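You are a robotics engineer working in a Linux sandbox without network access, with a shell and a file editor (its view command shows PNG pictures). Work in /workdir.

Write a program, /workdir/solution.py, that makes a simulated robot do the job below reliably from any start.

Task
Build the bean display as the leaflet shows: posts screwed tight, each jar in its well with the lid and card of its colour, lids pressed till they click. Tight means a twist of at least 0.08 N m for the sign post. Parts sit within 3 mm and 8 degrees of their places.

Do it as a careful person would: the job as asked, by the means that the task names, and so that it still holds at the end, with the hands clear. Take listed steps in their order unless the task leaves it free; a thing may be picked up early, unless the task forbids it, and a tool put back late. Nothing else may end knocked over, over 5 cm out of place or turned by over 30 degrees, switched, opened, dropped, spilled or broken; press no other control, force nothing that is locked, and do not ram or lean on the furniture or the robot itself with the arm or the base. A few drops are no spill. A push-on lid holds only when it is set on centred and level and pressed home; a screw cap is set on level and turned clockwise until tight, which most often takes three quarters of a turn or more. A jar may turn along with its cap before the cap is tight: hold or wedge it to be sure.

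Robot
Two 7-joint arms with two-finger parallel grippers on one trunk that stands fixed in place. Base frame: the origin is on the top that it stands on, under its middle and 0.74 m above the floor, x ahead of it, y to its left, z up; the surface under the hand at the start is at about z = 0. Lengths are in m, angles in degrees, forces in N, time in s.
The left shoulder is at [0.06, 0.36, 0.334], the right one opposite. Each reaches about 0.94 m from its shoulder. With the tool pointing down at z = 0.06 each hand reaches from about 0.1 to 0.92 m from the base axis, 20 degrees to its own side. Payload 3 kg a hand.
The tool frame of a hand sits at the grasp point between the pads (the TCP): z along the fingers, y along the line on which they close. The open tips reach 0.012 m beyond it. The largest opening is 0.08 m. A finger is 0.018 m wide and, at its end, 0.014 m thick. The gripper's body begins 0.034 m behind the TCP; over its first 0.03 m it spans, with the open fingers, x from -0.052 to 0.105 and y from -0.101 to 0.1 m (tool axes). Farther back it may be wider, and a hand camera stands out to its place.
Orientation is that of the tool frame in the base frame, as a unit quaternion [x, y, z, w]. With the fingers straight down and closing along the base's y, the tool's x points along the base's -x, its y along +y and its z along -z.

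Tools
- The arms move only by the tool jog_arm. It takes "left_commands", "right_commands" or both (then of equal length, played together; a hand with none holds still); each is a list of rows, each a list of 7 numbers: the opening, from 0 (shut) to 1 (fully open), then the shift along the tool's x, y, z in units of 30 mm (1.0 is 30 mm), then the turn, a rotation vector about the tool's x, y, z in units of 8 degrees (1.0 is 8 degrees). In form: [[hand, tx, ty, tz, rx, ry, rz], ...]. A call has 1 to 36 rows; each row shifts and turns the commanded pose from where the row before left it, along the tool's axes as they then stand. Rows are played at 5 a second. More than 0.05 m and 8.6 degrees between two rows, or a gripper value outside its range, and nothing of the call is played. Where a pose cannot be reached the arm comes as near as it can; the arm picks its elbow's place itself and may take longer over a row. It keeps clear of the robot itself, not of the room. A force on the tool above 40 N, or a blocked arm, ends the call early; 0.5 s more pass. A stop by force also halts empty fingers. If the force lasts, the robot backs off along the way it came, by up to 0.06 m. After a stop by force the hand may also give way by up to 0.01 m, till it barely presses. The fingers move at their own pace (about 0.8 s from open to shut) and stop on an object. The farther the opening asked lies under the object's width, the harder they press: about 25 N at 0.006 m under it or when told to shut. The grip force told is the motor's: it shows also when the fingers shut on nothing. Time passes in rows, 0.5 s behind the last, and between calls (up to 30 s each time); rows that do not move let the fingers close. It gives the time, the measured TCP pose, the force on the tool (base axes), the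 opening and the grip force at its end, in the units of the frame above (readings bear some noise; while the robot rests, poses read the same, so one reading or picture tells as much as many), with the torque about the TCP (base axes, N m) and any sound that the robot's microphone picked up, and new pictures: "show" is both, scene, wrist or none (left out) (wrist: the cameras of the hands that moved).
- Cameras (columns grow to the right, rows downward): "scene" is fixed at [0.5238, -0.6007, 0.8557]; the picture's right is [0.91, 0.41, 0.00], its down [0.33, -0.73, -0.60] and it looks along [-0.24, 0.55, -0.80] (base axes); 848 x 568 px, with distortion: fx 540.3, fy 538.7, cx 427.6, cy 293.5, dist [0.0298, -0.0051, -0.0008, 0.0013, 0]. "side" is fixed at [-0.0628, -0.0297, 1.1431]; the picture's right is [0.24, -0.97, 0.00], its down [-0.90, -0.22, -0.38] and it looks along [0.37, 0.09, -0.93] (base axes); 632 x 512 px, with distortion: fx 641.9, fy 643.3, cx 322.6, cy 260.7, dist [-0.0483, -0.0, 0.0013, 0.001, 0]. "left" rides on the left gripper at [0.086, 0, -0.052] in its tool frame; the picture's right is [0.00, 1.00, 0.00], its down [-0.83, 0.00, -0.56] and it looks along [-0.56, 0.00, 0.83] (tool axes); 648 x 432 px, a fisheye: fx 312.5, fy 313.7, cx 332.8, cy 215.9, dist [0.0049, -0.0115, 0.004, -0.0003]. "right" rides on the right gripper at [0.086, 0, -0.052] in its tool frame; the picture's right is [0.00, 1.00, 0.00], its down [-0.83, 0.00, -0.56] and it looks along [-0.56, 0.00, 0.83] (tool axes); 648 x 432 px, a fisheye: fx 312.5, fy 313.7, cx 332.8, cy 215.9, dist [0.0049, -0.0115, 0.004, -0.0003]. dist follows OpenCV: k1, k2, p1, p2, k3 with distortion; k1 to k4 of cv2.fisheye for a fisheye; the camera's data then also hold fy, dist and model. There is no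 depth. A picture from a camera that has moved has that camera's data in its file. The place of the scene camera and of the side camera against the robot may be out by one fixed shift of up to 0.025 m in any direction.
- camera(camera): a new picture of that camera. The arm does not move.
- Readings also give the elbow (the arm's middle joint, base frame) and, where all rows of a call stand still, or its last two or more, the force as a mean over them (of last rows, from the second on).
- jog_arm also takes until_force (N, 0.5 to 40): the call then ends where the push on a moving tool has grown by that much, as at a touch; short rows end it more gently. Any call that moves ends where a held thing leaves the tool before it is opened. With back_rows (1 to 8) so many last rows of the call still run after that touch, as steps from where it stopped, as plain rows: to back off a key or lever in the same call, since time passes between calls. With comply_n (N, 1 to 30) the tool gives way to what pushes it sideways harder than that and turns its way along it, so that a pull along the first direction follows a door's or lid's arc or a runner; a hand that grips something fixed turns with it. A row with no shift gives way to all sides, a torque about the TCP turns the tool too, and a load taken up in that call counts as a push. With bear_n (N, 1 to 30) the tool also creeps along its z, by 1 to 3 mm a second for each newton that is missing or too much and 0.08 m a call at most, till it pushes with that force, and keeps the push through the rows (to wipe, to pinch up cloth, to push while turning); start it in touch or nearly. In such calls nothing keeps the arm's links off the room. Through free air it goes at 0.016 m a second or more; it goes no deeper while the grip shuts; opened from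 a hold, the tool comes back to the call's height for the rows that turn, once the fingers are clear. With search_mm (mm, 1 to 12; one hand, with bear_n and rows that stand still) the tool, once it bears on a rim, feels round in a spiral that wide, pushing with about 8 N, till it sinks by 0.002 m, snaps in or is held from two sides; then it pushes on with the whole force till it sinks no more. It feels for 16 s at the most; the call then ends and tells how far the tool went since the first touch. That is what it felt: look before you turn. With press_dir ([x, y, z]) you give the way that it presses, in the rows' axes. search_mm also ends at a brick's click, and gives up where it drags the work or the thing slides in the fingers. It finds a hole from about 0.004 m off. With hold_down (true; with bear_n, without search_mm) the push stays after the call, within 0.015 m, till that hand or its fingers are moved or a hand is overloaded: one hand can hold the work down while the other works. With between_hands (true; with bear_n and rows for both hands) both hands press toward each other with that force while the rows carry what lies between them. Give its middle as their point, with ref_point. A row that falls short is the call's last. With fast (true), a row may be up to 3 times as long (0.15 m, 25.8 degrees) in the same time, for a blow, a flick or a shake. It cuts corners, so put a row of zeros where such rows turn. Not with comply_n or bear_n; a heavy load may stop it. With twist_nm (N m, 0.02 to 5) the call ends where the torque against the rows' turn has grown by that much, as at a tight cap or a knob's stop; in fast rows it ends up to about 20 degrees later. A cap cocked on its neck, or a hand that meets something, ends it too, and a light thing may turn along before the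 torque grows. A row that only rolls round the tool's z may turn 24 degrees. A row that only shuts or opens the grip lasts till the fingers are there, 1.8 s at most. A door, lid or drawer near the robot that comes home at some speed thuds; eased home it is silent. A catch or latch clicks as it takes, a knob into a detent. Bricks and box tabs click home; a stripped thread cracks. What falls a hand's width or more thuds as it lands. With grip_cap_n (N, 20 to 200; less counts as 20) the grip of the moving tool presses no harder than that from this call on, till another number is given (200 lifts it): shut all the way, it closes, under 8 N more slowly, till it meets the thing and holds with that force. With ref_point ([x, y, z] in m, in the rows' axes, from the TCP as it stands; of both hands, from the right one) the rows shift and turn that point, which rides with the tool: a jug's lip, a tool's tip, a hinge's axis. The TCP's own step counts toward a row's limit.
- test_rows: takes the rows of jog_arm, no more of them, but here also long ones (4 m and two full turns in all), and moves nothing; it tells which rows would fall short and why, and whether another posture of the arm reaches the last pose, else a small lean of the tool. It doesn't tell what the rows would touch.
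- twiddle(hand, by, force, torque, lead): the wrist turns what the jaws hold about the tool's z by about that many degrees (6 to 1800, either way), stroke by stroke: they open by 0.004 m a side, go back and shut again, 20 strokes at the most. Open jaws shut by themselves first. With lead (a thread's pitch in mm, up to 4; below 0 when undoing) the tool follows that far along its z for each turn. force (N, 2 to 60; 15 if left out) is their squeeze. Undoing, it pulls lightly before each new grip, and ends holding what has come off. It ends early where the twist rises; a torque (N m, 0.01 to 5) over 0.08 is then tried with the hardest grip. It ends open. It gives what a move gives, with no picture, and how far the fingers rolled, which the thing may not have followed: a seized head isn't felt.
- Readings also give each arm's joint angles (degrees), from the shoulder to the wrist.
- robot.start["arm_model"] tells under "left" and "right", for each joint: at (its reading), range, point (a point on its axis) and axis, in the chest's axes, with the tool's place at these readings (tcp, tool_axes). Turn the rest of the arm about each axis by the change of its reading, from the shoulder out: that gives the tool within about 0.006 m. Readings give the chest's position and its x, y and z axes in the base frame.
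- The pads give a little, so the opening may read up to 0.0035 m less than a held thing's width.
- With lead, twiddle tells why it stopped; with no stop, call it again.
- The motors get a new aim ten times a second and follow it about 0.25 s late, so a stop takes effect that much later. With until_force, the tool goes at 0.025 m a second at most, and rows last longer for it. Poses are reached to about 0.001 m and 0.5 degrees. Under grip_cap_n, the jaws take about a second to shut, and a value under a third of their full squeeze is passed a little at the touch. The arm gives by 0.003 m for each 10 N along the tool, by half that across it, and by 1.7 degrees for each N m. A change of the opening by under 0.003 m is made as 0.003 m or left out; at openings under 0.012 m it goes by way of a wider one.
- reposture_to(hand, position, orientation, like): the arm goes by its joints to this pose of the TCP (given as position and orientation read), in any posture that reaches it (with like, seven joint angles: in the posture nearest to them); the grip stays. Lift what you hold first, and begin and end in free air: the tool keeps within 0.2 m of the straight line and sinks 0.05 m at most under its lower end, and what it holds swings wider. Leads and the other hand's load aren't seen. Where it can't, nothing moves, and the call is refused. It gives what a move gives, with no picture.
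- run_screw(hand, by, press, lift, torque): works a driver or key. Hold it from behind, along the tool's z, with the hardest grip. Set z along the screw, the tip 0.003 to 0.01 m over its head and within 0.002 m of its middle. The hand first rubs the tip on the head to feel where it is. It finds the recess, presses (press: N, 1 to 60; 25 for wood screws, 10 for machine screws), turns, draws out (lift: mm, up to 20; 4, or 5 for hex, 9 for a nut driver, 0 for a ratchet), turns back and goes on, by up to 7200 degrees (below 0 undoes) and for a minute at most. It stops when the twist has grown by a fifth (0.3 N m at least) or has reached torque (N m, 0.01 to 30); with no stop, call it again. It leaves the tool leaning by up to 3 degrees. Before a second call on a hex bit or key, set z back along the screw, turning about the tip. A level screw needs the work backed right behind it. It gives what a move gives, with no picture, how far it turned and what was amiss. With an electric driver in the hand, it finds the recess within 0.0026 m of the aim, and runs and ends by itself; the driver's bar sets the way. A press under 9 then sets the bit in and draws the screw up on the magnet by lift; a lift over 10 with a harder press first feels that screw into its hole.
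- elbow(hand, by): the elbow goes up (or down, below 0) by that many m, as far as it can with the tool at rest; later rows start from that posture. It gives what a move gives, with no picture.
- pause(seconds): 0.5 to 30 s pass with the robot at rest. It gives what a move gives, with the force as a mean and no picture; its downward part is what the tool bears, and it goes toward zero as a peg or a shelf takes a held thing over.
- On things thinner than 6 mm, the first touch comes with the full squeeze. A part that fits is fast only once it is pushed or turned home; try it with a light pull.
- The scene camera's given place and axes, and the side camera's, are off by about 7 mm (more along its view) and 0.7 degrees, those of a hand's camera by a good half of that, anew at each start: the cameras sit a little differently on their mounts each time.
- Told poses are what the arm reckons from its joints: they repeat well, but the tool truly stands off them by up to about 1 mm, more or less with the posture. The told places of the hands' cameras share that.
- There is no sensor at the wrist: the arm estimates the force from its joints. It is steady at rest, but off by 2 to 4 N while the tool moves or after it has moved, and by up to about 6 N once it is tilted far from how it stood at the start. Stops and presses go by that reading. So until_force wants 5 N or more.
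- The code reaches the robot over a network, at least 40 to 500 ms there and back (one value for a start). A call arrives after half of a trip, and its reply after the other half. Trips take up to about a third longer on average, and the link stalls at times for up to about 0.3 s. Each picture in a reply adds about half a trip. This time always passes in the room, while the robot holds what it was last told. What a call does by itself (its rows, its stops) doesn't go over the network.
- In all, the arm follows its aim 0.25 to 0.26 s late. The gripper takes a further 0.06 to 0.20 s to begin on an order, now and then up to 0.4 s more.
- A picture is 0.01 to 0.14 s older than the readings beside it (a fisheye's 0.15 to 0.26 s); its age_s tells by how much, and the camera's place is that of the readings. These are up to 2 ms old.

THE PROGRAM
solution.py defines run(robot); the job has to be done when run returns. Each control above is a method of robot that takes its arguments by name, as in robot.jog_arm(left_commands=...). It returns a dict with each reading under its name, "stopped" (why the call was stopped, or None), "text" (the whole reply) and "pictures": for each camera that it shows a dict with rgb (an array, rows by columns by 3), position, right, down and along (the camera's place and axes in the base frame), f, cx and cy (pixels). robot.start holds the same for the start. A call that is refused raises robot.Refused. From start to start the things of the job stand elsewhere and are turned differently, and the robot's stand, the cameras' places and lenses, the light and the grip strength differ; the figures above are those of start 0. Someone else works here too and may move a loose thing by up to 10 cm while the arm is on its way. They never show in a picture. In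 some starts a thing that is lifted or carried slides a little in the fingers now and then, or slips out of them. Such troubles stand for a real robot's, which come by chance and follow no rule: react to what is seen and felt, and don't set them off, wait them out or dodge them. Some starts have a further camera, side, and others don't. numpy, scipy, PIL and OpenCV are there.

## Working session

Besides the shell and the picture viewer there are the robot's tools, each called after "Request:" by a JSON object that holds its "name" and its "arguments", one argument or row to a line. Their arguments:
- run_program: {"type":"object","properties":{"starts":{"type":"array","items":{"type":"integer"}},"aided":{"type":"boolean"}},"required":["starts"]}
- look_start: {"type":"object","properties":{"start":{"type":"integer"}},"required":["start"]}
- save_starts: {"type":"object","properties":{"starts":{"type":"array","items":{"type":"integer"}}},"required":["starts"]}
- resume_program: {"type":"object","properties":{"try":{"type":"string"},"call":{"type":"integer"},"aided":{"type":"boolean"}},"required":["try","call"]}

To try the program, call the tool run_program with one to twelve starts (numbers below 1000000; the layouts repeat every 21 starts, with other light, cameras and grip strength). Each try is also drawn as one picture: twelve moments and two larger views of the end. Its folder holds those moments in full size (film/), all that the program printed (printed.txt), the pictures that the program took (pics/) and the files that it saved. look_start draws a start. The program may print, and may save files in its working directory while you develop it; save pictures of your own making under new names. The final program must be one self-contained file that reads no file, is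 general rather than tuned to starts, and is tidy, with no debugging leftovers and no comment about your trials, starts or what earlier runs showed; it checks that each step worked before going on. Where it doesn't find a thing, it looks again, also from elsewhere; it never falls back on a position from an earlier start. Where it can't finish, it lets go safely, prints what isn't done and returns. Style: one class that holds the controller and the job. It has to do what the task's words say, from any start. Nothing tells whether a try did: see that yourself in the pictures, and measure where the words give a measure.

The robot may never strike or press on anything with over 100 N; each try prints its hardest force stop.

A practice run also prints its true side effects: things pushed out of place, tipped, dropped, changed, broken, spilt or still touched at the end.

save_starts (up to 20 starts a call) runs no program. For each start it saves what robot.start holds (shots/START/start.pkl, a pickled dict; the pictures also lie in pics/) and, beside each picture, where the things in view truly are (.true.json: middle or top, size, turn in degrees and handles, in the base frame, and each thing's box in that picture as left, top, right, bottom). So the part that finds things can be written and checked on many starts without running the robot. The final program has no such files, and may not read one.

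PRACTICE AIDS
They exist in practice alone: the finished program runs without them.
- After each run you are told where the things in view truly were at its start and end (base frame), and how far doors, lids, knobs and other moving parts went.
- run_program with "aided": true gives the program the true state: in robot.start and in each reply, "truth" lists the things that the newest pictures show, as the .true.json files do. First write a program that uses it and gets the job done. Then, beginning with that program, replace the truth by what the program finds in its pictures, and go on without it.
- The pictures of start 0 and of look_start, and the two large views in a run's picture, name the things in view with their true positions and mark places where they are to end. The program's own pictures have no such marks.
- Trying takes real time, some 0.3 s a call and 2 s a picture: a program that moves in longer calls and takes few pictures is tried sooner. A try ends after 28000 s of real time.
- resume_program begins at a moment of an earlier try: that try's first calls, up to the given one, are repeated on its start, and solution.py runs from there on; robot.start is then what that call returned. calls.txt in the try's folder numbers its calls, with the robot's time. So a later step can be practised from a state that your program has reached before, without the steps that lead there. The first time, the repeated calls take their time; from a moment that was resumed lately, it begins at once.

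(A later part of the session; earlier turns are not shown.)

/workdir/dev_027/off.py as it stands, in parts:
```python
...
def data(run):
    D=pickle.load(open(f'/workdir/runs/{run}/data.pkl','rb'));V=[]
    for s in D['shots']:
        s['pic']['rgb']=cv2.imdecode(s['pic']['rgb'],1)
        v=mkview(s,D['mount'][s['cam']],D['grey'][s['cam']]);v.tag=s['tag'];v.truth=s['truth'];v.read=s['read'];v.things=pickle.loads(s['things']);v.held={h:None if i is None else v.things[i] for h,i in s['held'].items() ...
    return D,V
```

```bash
cd /workdir && sed -n 1,200p dev/p1_geom.py
```

```text
"""Builds the bean display: posts, jars, lids, cards, header sign and finials, in the leaflet's order.

Things are found with the hand cameras, which are calibrated on the display's base. Every grasp and
every way is planned against a model of the arms and of all that stands on the table. Lengths are in
metres and angles in degrees. A thing's frame has its origin in the middle of its underside, z up.
"""
import heapq
import itertools
from types import SimpleNamespace as Record

import cv2
import numpy as np
from scipy.ndimage import gaussian_filter1d
from scipy.optimize import least_squares
from scipy.spatial.transform import Rotation

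HANDS = ("left", "right")
SIDE = {"left": 1, "right": -1}
COLOURS = ("red", "green", "blue", "yellow")
STEPS = ("post", "jar", "lid", "card", "sign", "finial")
EX, EY, UP = np.eye(3)
FULL_OPENING = 0.08
CAMERA_AT = np.array([0.086, 0.0, -0.052])
CAMERA_ALONG = np.array([-0.562, 0.0, 0.827])
FOLDED = np.array([0.0, -25, 0, 130, 0, 75, 0])
# From a wrist that is rolled farther over than this, a load cannot be brought away upright.
WRIST_ROLL = 120
MOST_STRAIN = 3.0

# The base, in its own frame: x toward its back, y to the left.
BASE_TOP = 0.028
BASE_HALF = (0.064, 0.185)
HOLE_X, HOLE_Y, HOLE_RADIUS = 0.044, 0.165, 0.0033
WELL_X, WELL_RADIUS, WELL_DEPTH = 0.004, 0.0265, 0.014
SLOT_X, SLOT_HALF, SLOT_DEPTH = -0.047, (0.0025, 0.029), 0.014
STATIONS = (0.126, 0.042, -0.042, -0.126)

# The loose parts.
STUD, WOOD, PIN = 0.010, 0.095, 0.058
WOOD_RADIUS, PIN_RADIUS, CHAMFER = 0.009, 0.004, 0.0018
JAR_RADIUS, JAR_HEIGHT, LABEL = 0.0254, 0.062, (0.014, 0.047)
LID_RADIUS, LID_HEIGHT, LID_DEPTH = 0.026, 0.015, 0.010
FINIAL_RADIUS, FINIAL_HEIGHT, FINIAL_DEPTH = 0.010, 0.026, 0.013
CARD_HALF, SIGN_HALF = (0.002, 0.028, 0.023), (0.009, 0.18, 0.0225)
SIGN_HOLE_RADIUS = 0.005
HOLDER_TOP, RACK_FLOOR = 0.018, 0.005

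# The coloured discs of the leaflet's view from above.
DISC_RADIUS, DISC_HEIGHT, DISC_PITCH, LEAFLET_LEAN = 0.0118, 0.0467, 0.0417, 33
DISCS_AT = np.array([0.026, -0.102, 0.0])

# How each kind is handled: its width between the pads; how deep it goes into its seat, and how far short
# of that it may stop; the turns that leave it the same; the heights and shifts at which it may be gripped.
ROUND, FLAT = np.arange(0, 360, 15), np.array([0, 180])
HANDLING = {kind: Record(**dict(zip(("width", "depth", "short", "turns", "heights", "shifts"), row)))
            for kind, row in {
    "post": (2 * PIN_RADIUS, STUD, 0.005, ROUND, (0.136,), (0, 0.008, -0.008)),
    "jar": (2 * JAR_RADIUS, WELL_DEPTH, 0.003, ROUND, (0.043, 0.049), (0,)),
    "lid": (2 * LID_RADIUS, LID_DEPTH, 0.005, ROUND, (0.0145,), (0, 0.007, -0.007)),
    "card": (2 * CARD_HALF[0], SLOT_DEPTH, 0.002, FLAT, (0.044, 0.049), (0, 0.012, -0.012, 0.022, -0.022)),
    "sign": (2 * SIGN_HALF[0], PIN, 0.003, FLAT, (0.038, 0.044, 0.0495), (0, 0.01, -0.01, 0.02, -0.02)),
    "finial": (2 * FINIAL_RADIUS, FINIAL_DEPTH, 0.004, ROUND, (0.0155, 0.022), (0, 0.004, -0.004, 0.0075, -0.0075)),
    "well": (0.016, WELL_DEPTH, 0.002, ROUND, (0.018,), (0,)),
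}.items()}
PITCHES = (0, 15, -15, 30, -30, 42, -42, 52)
# How much more an odd grip costs for these kinds; the costs from which a slot, or a plan, is worth avoiding.
FUSSY = {"post": 4, "finial": 3}
AWKWARD_SLOT, AWKWARD_PLAN = 7, 12
# The lids leave the fingers no room to open lower down, so a card slides the last of its way by itself.
CARD_SLIDE = 0.007
# Room that the fingers leave, and how high over a seat's mouth the hand travels and takes its aim.
APPROACH_PLAY, RELEASE_PLAY, NARROWEST, RISE, HOVER = 0.016, 0.006, 0.012, 0.055, 0.028
# A load that has moved farther than this in the fingers has slid; it is looked for at these depths.
SLID, SLIDES = 0.005, (-0.01, 0, 0.011, 0.022)
TIGHT, THREAD_PITCH, THREAD_TURN, CLICK_FORCE = 0.08, 1.0, 1000, 30
# Where a post's stud feels for its hole, along the tool's x and y.
PECKS = [0.0006 * np.sqrt(k) * np.array([1.4 * np.cos(2.4 * k), 0.7 * np.sin(2.4 * k), 0]) for k in range(18)]
# How far the arm gives for each newton, and how far the rack or the base may be slid out of the robot's way.
GIVE, SHIFT, MOST_SHIFT = 0.0003, 0.032, 0.042
PEDESTALS = np.array([[0.06, 0.36, 0], [0.06, -0.36, 0]])

WANTED = [("post", None, 2), ("finial", None, 2), ("sign", None, 1),
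          *((kind, colour, 1) for kind in ("jar", "lid", "card", "disc") for colour in COLOURS)]


# ---------------------------------------------------------------------------------------- geometry

def unit(v):
    return v / (np.linalg.norm(v, axis=-1, keepdims=True) + 1e-12)


def spin(axis, degrees):
    """The rotation matrices about an axis by one or many angles."""
    angles = np.radians(np.asarray(degrees, float))[..., None, None]
    cross = np.cross(np.eye(3), axis)
    return np.eye(3) + np.sin(angles) * cross + (1 - np.cos(angles)) * (cross @ cross)


def turn_vector(matrices):
    return Rotation.from_matrix(matrices).as_rotvec(degrees=True)


def turn_matrix(vectors):
    return Rotation.from_rotvec(vectors, degrees=True).as_matrix()


def levelled(R, axis=UP):
    """R after the least turn that brings its given axis upright."""
    now = R @ axis
    cross = np.cross(now, UP)
    angle = np.degrees(np.arctan2(np.linalg.norm(cross, axis=-1), now[..., 2]))
    return turn_matrix(unit(cross) * angle[..., None]) @ R


def lean(R):
    return np.degrees(np.arccos(np.clip(R[..., 2, 2], -1, 1)))


def heading(R):
    return np.degrees(np.arctan2(R[..., 1, 0], R[..., 0, 0]))


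def pointing_down(yaw=0.0, pitch=0.0):
    """The tool's axes; a positive pitch lifts the hand camera's side."""
    return spin(UP, yaw) @ np.diag([-1.0, 1.0, -1.0]) @ spin(EY, pitch)


def solid(centre, half, rounding=0.0, R=np.eye(3)):
    """A box whose upright edges are rounded; with full rounding, a cylinder."""
    return Record(centre=np.array(centre, float), half=np.array(half, float), rounding=rounding, R=R)


def cylinder(radius, low, high, x=0.0, y=0.0):
    return solid([x, y, (low + high) / 2], [radius, radius, (high - low) / 2], radius)


def placed(solids, p, R):
    return [solid(p + R @ s.centre, s.half, s.rounding, R @ s.R) for s in solids]


def part(kind, p, R=np.eye(3), colour=None):
    """A thing, or a site for one; so much of it is sunk out of sight, and its host is what it sits on."""
    return Record(kind=kind, colour=colour, p=np.array(p, float), R=R, sunk=SLOT_DEPTH * (kind == "card"),
                  match=0.0, cover=0.0, host=None, parked=False)


def distance_to(body, points):
    """The signed distance of points from a solid."""
    q = np.abs((points - body.centre) @ body.R) - body.half
    x, y, z = q[..., 0] + body.rounding, q[..., 1] + body.rounding, q[..., 2]
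    flat = np.hypot(np.maximum(x, 0), np.maximum(y, 0)) + np.minimum(np.maximum(x, y), 0) - body.rounding
    return np.hypot(np.maximum(flat, 0), np.maximum(z, 0)) + np.minimum(np.maximum(flat, z), 0)


def gap_to(solids, centres, radii, enough=0.06):
    """For each of many sets of balls, its least distance from the solids, up to what is enough."""
    middle = centres.mean(1)
    extent = (np.linalg.norm(centres - middle[:, None], axis=-1) + radii).max(1)
    least = np.full(len(centres), enough)
    for body in solids:
        near = distance_to(body, middle) - extent < least
        if near.any():
            least[near] = np.minimum(least[near], (distance_to(body, centres[near]) - radii).min(1))
    return least


def gap_between(centres, radii, others, other_radii):
    """For each of many sets of balls, its least distance from other balls."""
    square = ((centres ** 2).sum(-1)[..., None] + (others ** 2).sum(-1)[..., None, :]
              - 2 * centres @ np.swapaxes(others, -1, -2))
    return (np.sqrt(np.maximum(square, 0)) - radii[:, None] - other_radii).min((1, 2))


def balls_in(low, high, radius):
    """Balls (x, y, z, radius) that fill a box."""
    spans = [np.linspace(a + radius, b - radius, int(np.ceil((b - a) / radius / 2 - 0.1)))
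             if b - a > 2.2 * radius else [(a + b) / 2] for a, b in zip(low, high)]
    return np.array(np.meshgrid(*spans, [radius])).reshape(4, -1).T


def balls_along(start, end, radius, count):
    return np.c_[np.linspace(start, end, count), np.full(count, radius)]


def hand_balls(hand, opening):
    """The gripper, its camera and the last link, in the tool frame."""
    pad = opening / 2
    finger = np.vstack([balls_in([-0.009, pad, -0.006], [0.009, pad + 0.0145, 0.012], 0.0025),
                        balls_in([-0.010, pad + 0.004, -0.015], [0.010, pad + 0.020, -0.007], 0.004),
                        balls_in([-0.010, pad + 0.002, -0.034], [0.010, pad + 0.026, -0.017], 0.004)])
    ring = spin(UP, np.arange(0, 360, 30)) @ [0.036, 0.0, -0.114]
    camera = np.array(list(itertools.product((-0.0085, 0.0085), repeat=3))) @ spin(EY, 34) + [0.093, 0, -0.062]
    return np.vstack([finger, finger * [1, -1, 1, 1], np.c_[ring, np.full(len(ring), 0.009)],
                      np.c_[camera, np.full(len(camera), 0.0065)],
                      balls_in([-0.021, -0.103, -0.046], [0.021, 0.103, -0.034], 0.006),
                      balls_along([0, -0.082, -0.058], [0, 0.082, -0.058], 0.023, 9),
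                      balls_along([0, -0.078, -0.094], [0, 0.078, -0.094], 0.026, 8),
                      balls_in([-0.055, -0.018, -0.080], [-0.031, 0.018, -0.042], 0.006),
                      balls_along([0.035, 0, -0.090], [0.07, 0, -0.073], 0.009, 3),
                      [[0.093, 0, -0.062, 0.015], [0, 0, -0.088, 0.034], [0, 0, -0.150, 0.045],
```

```bash
cd /workdir && cat dev/off.py dev/show.py dev/res.sh dev/build.sh; python - <<'E'
import pickle,sys
sys.path.insert(0,'dev')
import off
D=off.data('028_start41')
print(type(D),[type(x) for x in D])
E
```

```text
import sys;sys.path.insert(0,'/workdir/dev')
from main import *
import pickle,glob,time
from truth import truth
from mont import mont
np.set_printoptions(precision=2,suppress=True,linewidth=200)
def mkview(s,mount=np.zeros(6),grey=None):
    pic=s['pic'];h=s['cam'];rd=s['read']
    rgb=pic['rgb'].astype(np.float32)
    if grey is None:
        c=rgb[20:280:4,80:570:4].reshape(-1,3)+1;grey=np.median(c/c[:,1:2],0)
    R=Rotation.from_matrix(np.array([pic['right'],pic['down'],pic['along']]).T).as_matrix()
    tp,tR=np.array(rd[h+'_position']),Rotation.from_quat(rd[h+'_orientation']).as_matrix()
    return Record(hand=h,rgb=(rgb/grey).astype(np.float32),p=pic['position']+R@mount[:3],R=R@turn_matrix(mount[3:]),told_p=pic['position'],told_R=R,lens=np.r_[pic['dist'][::-1],1],focal=np.array([pic['f'],pic['fy']]),centre=np.array([pic['cx'],pic['cy']]),maps={},solids=placed(hand_solids(rd[h+'_width']),tp,tR)+FEET+MAST,grey=grey)
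def draw(v,things,solids=[],scale=2,reach=2):
    im=cv2.resize(np.clip(v.rgb,0,255).astype(np.uint8),None,fx=scale,fy=scale,interpolation=cv2.INTER_CUBIC)
    for t in things:
        rows,n=showing(v,t,solids)
        if len(rows)<2: continue
        off,sure,_=find_edges(v,t,rows,reach)
        uv=project(v,OUTLINES[t.kind].point[rows]@t.R.T+t.p)
        for u,o,s in zip(uv,off,sure):
            cv2.circle(im,tuple((((u+.5)*scale-.5)*16).astype(int)),16,(0,255,255) if s>.4 and abs(o)<1.5 else (255,0,255),-1,cv2.LINE_AA,4)
    return im
def rec(kind,p,yaw=0,colour=None): return part(kind,p,spin(UP,yaw),colour)

def load(f):
    S=pickle.load(open(f,'rb'));V=[];greys={}
    for s in S:
        v=mkview(s,grey=greys.get(s['cam']));greys[s['cam']]=v.grey;v.tag=s['tag'];v.truth=s['truth'];V.append(v)
    return V
def calib(V,verbose=False):
    first=[v for v in V if v.tag in('first','survey 2')][0] if V[0].tag!='first' else V[0]
    base=find_bar([first],'base','wood',BASE_HALF,BASE_TOP);out=[]
    for h in HANDS:
        W=[v for v in V if v.hand==h]
        if not W: continue
        G=[fit([v],base,free(.02,.02,.02,2,2,3),(14,8,4,2.5,2),[]) for v in W]
        use=[(v,g) for v,g in zip(W,G) if g.match>.7 and g.cover>.6]
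        m,p,R=solve_mount(*zip(*use))
        for v in W: mounted(v,m)
        res=np.array([fit([v],Record(**{**vars(base),'p':p,'R':R}),free(.003,.003,.003,0,0,1),(3,2),[]).p-p for v,g in use])
        if verbose: print(h,len(use),m[:3]*1000,m[3:],'base',p*1000,heading(R).round(2),'res',res.std(0)*1000)
        out.append((p,R))
    base.p,base.R=np.mean([o[0] for o in out],0),out[0][1]
    return base
FILES=[f for f in sorted(glob.glob('/workdir/runs/00[78]_*/shots.pkl')) if int(f.split('start')[1].split('/')[0]) not in(2,6,7)]
NAMES={'house':'red','highland':'green','filter':'blue','valley':'yellow'}
def truths(st):
    out=[]
    for t in truth(st):
        k=t['name'].split()[-1];out.append((k,NAMES.get(t['name'].split()[0]),np.array(t['centre']),t['yaw']))
    return out
def startof(f): return int(f.split('start')[1].split('/')[0])
def crop(v,t,solids=[],size=None,px=230,z=.03):
    c=project(v,t.p+z*UP);d=np.linalg.norm(v.p-t.p);r=(size or .05)*312/d
    sc=px/(2*r);M=np.array([[sc,0,px/2-c[0]*sc],[0,sc,px/2-c[1]*sc]])
    im=cv2.warpAffine(np.clip(v.rgb*1.3,0,255).astype(np.uint8),M,(px,px),flags=cv2.INTER_CUBIC)
    rows,n=showing(v,t,solids)
    if len(rows)>1:
        off,sure,_=find_edges(v,t,rows,2.5);uv=project(v,OUTLINES[t.kind].point[rows]@t.R.T+t.p)
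        for u,o,s in zip(uv,off,sure):
            cv2.circle(im,tuple(((M@np.r_[u,1])*16).astype(int)),14,(0,255,255) if s>.4 and abs(o)<1.5 else (255,0,255),-1,cv2.LINE_AA,4)
    return im
def sheet(ims,cols=8,out='/workdir/dev/out/a.png'):
    while len(ims)%cols: ims.append(np.zeros_like(ims[0]))
    cv2.imwrite(out,np.vstack([np.hstack(ims[i:i+cols]) for i in range(0,len(ims),cols)])[...,::-1])
def data(run):
    D=pickle.load(open(f'/workdir/runs/{run}/data.pkl','rb'));V=[]
    for s in D['shots']:
        s['pic']['rgb']=cv2.imdecode(s['pic']['rgb'],1)
        v=mkview(s,D['mount'][s['cam']],D['grey'][s['cam']]);v.tag=s['tag'];v.truth=s['truth'];v.read=s['read'];v.things=pickle.loads(s['things']);v.held={h:None if i is None else v.things[i] for h,i in s['held'].items()};V.append(v)
    return D,V
from off import *
# show.py run idx... : raw views with outline overlay of things near the hand
D,V=data(sys.argv[1]);ims=[]
for i in sys.argv[2:]:
    raw=i.endswith('r');v=V[int(i.rstrip('r'))]
    b=BeanDisplay.__new__(BeanDisplay);b.things=v.things;b.held={h:None for h in HANDS}
    im=cv2.resize(np.clip(v.rgb*1.15,0,255).astype(np.uint8),None,fx=1.25,fy=1.25,interpolation=cv2.INTER_CUBIC)
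    for t in [] if raw else v.things:
        if t.kind in OUTLINES and np.linalg.norm(t.p-v.p)<.35:
            rows,n=showing(v,t,b.bulks([t]))
            if len(rows)>5:
                off,sure,_=find_edges(v,t,rows,2.5)
                for u,o,s in zip(project(v,OUTLINES[t.kind].point[rows]@t.R.T+t.p),off,sure):
                    cv2.circle(im,tuple((((u+.5)*1.25-.5)*16).astype(int)),10,(0,255,255) if s>.4 and abs(o)<1.5 else (255,0,255),-1,cv2.LINE_AA,4)
    cv2.putText(im,f'{i} call {v.tag} {v.hand}',(5,20),0,.6,(255,255,0),1);ims.append(im)
sheet(ims,min(2,len(ims)))
#!/bin/bash
# res.sh run ckptname exp.py : builds solution.py with the checkpoint embedded
cd /workdir; dev/build.sh $3
python3 - <<P
import base64,zlib,pickle
raw=open('runs/$1/ck_$2.pkl','rb').read()
open('solution.py','a').write('\nSTATE=%r\n'%base64.b64encode(zlib.compress(raw)).decode())
print('resume at call',pickle.loads(raw)[0])
P
#!/bin/bash
# build.sh [experiment.py]  (experiment gets dev/e_head.py in front)
cd /workdir; cat dev/p[0-8]_*.py > dev/main.py
if [ -n "$1" ]; then cat dev/main.py dev/e_head.py dev/e_lib.py $1 > solution.py; else cat dev/main.py dev/p9_*.py > solution.py 2>/dev/null; fi
python3 -m py_compile solution.py
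<class 'tuple'> [<class 'dict'>, <class 'list'>]
```

```bash
cd /workdir && python - <<'E'
import pickle,sys
sys.path.insert(0,'dev')
import off
D,V=off.data('028_start41')
for i,v in enumerate(V[38:46]):
    r=v.read;print(38+i,v.tag,v.hand,r['right_width'],r['right_grasp_force'],r['right_position'],r['right_orientation'],[ (t['name'],t['centre'],t['tilt']) for t in v.truth or [] if t['name'].endswith('jar') and 'valley' in t['name']])
E
cd dev; python show.py 028_start41 40 41r 42r 43r
```

```text
38 158 left 0.0573 0.0 [0.2581, -0.0127, 0.1322] [0.835, 0.482, -0.229, 0.131] [('valley coffee jar', [0.263, 0.42, 0.031], 0)]
39 159 right 0.0573 0.1 [0.2581, -0.0127, 0.1323] [0.835, 0.482, -0.229, 0.131] [('valley coffee jar', [0.263, 0.42, 0.031], 0)]
40 167 right 0.0672 0.1 [0.2627, 0.4187, 0.1121] [0.604, 0.786, 0.078, -0.106] [('valley coffee jar', [0.263, 0.42, 0.031], 0)]
41 179 right 0.0454 26.3 [0.3153, 0.3879, 0.1933] [0.965, -0.26, 0.002, 0.001] [('valley coffee jar', [0.306, 0.393, 0.157], 15)]
42 182 right 0.0454 27.1 [0.3125, 0.3329, 0.2509] [0.866, -0.501, -0.001, 0.0] [('valley coffee jar', [0.307, 0.342, 0.215], 15)]
43 184 right 0.0454 26.9 [0.3034, 0.3471, 0.2257] [0.866, -0.501, -0.001, 0.0] [('valley coffee jar', [0.298, 0.356, 0.19], 15)]
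44 191 left 0.0449 26.4 [0.4541, -0.216, 0.885] [-0.163, 0.909, 0.067, 0.378] [('valley coffee jar', [0.484, -0.205, 0.865], 57)]
45 195 left 0.0449 26.3 [0.4792, -0.3598, 0.8843] [0.0, 0.925, 0.002, 0.381] [('valley coffee jar', [0.511, -0.359, 0.865], 57)]
```

View /workdir/dev/out/a.png

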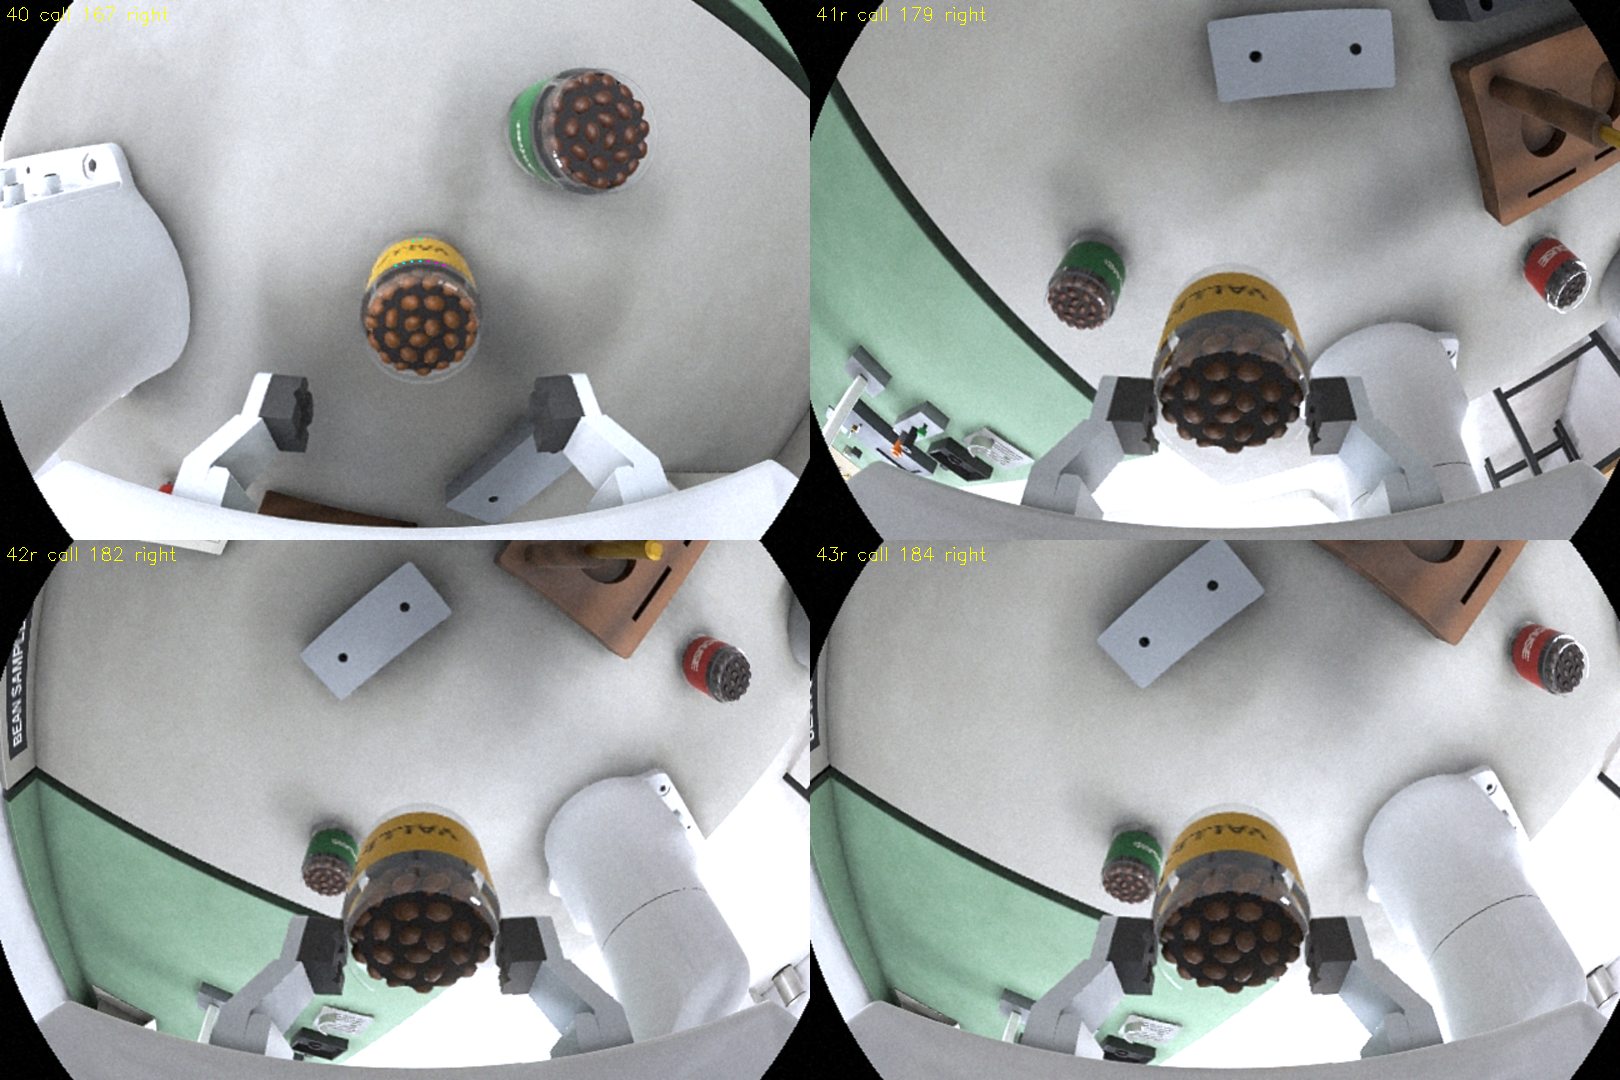

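```bash
cd /workdir && grep -h -E "^\s+\[[0-9]+\] (jog_arm|reposture_to|twiddle)" runs/02[0-8]*/log.txt | sed -E 's/\[[^]]*\]//g; s/[0-9.]+/N/g' | sort | uniq -c | sort -rn | head -20; grep -h -i -B1 -A4 -E "left the|no longer|slipped" runs/02[5-7]*/log.txt | cut -c1-200 | head -50
```

```text
    419     jog_arm left stopped in row N (left hand): FORCE  
    167     jog_arm right stopped in row N (right hand): FORCE  
     44     twiddle left the twist at the wrist rose to the torque asked for  
     29     jog_arm right stopped in row N (right hand): it sank and bears again, or is held from two sides  
     28     twiddle right the twist at the wrist rose to the torque asked for  
     23     jog_arm left stopped in row N (left hand): it sank and bears again, or is held from two sides  
      3     jog_arm left stopped in row N (left hand): the force on the tool passed its limit at N N (the readings are from after the stop)  
      1     twiddle right the grip shut on nothing  
      1     reposture_to left stopped (left hand): the held thing left the tool  
      1     jog_arm right stopped in row N (right hand): the held thing left the tool  
      1     jog_arm left stopped in row N (left hand): the held thing left the tool  
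      1     jog_arm left stopped in row N (left hand): the arm was blocked (hand on something outside)  
   [64] lower True off [1.  0.4 3.4] F [-0.5  0.6 -1.4] w 0.0079
   [65] twiddle left the twist at the wrist rose to the torque asked for [298.9  -3.8 164.4] [-0.6 -0.5 -1.2]
       {'clock': 202.6, 'fingers rolled': 1068.0, 'strokes': 8}
   [66] twiddle left the twist at the wrist rose to the torque asked for [299.1  -3.6 164.3] [-1.9 -0.2 -0.6]
       {'clock': 214.1, 'fingers rolled': 2.0, 'strokes': 2}
      #21 track_base base m0.91 c0.93 d[1.  1.4 0. ] r[0.   0.   0.15]
      #21 sits post m0.91 c0.90 d[-2.7 -1.1 -2.4] r[ 0.18  0.68 -0.  ]
-- ckpt 69 == post [459.5  11.5  18. ] -> [ 300.  -333.    27.8] left pitch 0 grip [  0.   0. 136.] cost 0.9 t=219 cpu=15
--
   [90] lower True off [ 1.  -0.   1.9] F [ 1.2 -0.5  0. ] w 0.0077
   [91] twiddle left the twist at the wrist rose to the torque asked for [ 299.1 -333.3  163.4] [ 1.2  0.1 -0.3]
       {'clock': 346.5, 'fingers rolled': 1044.0, 'strokes': 8}
   [92] twiddle left the twist at the wrist rose to the torque asked for [ 299.4 -333.1  163.4] [ 1.  -0.4  1.4]
       {'clock': 358.1, 'fingers rolled': 2.0, 'strokes': 2}
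      #25 track_base base m0.90 c0.88 d[-0.1  0.5  0. ] r[ 0.    0.   -0.03]
      #25 sits post m0.90 c1.00 d[-1.2  0.6 -2.4] r[ 0.26 -0.04  0.  ]
-- ckpt 95 == blue jar [298.7  76.9   0. ] -> [ 259.4 -209.9   13.8] left pitch 0 grip [ 0.  0. 43.] cost 0.8 t=363 cpu=19
--
   [65] lower True off [0.  0.3 2.2] F [-1.6 -1.7  2.3] w 0.0078
   [66] twiddle left the twist at the wrist rose to the torque asked for [298.2  45.1 163.3] [-0.6 -1.8 -0.1]
       {'clock': 230.2, 'fingers rolled': 1057.0, 'strokes': 8}
   [67] twiddle left the twist at the wrist rose to the torque asked for [298.   45.2 163.3] [-1.3 -2.5 -0.6]
       {'clock': 241.3, 'fingers rolled': 2.0, 'strokes': 2}
      #21 track_base base m0.88 c0.91 d[-0.6 -0.5  0. ] r[0.   0.   0.08]
      #21 sits post m0.85 c0.90 d[-3.2  0.2 -2.6] r[-0.06  0.77  0.  ]
-- ckpt 70 == post [414.9   2.8  18. ] -> [ 298.1 -285.7   28.1] left pitch 0 grip [  0.   0. 136.] cost 0.6 t=247 cpu=16
--
       {'clock': 335.2, 'fingers rolled': 970.0, 'strokes': 6}
   [86] twiddle left the twist at the wrist rose to the torque asked for [ 300.4 -283.4  163.9] [-1.1 -2.4  0.8]
       {'clock': 359.1, 'fingers rolled': 87.0, 'strokes': 3}
       {'clock': 365.9, 'fingers rolled': 40.0, 'strokes': 1}
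      #24 track_base base m0.89 c0.92 d[0.3 0.  0. ] r[ 0.    0.   -0.03]
      #24 sits post m0.93 c1.00 d[-0.9 -0.1 -2.2] r[0.02 0.05 0.  ]
--
       {'clock': 285.1, 'fingers rolled': 900.0, 'strokes': 6}
   [84] twiddle left the twist at the wrist rose to the torque asked for [299.9  -5.6 161.4] [-0.5  0.2 -0.1]
       {'clock': 310.1, 'fingers rolled': 136.0, 'strokes': 3}
   [85] twiddle left the twist at the wrist rose to the torque asked for [299.9  -5.5 161.2] [-0.5  0.3 -0.1]
       {'clock': 322.4, 'fingers rolled': 2.0, 'strokes': 2}
      #23 track_base base m0.88 c0.94 d[ 0.9 -0.3  0. ] r[ 0.   0.  -0.1]
      #23 sits post m0.84 c0.91 d[-3.2 -0.4 -2.6] r[-0.33  0.51  0.  ]
-- ckpt 88 == post [314.5 157.8  18. ] -> [ 299.  -336.6   28.1] left pitch 0 grip [  0.   0. 136.] cost 1.7 t=328 cpu=16
--
       {'clock': 501.8, 'fingers rolled': 950.0, 'strokes': 6}
   [129] twiddle left the twist at the wrist rose to the torque asked for [ 296.4 -330.1  163.3] [ 0.6 -0.4  0.7]
       {'clock': 526.5, 'fingers rolled': 85.0, 'strokes': 3}
   [130] twiddle left the twist at the wrist rose to the torque asked for [ 296.5 -330.   163.1] [ 0.7 -0.4  0.6]
       {'clock': 538.5, 'fingers rolled': 2.0, 'strokes': 2}
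      #29 track_base base m0.76 c0.61 d[-2.4  5.   0. ] r[ 0.    0.   -0.13]
      #29 sits post m0.93 c1.00 d[-0.8  1.1 -2. ] r[-0.18 -0.14  0.  ]
```

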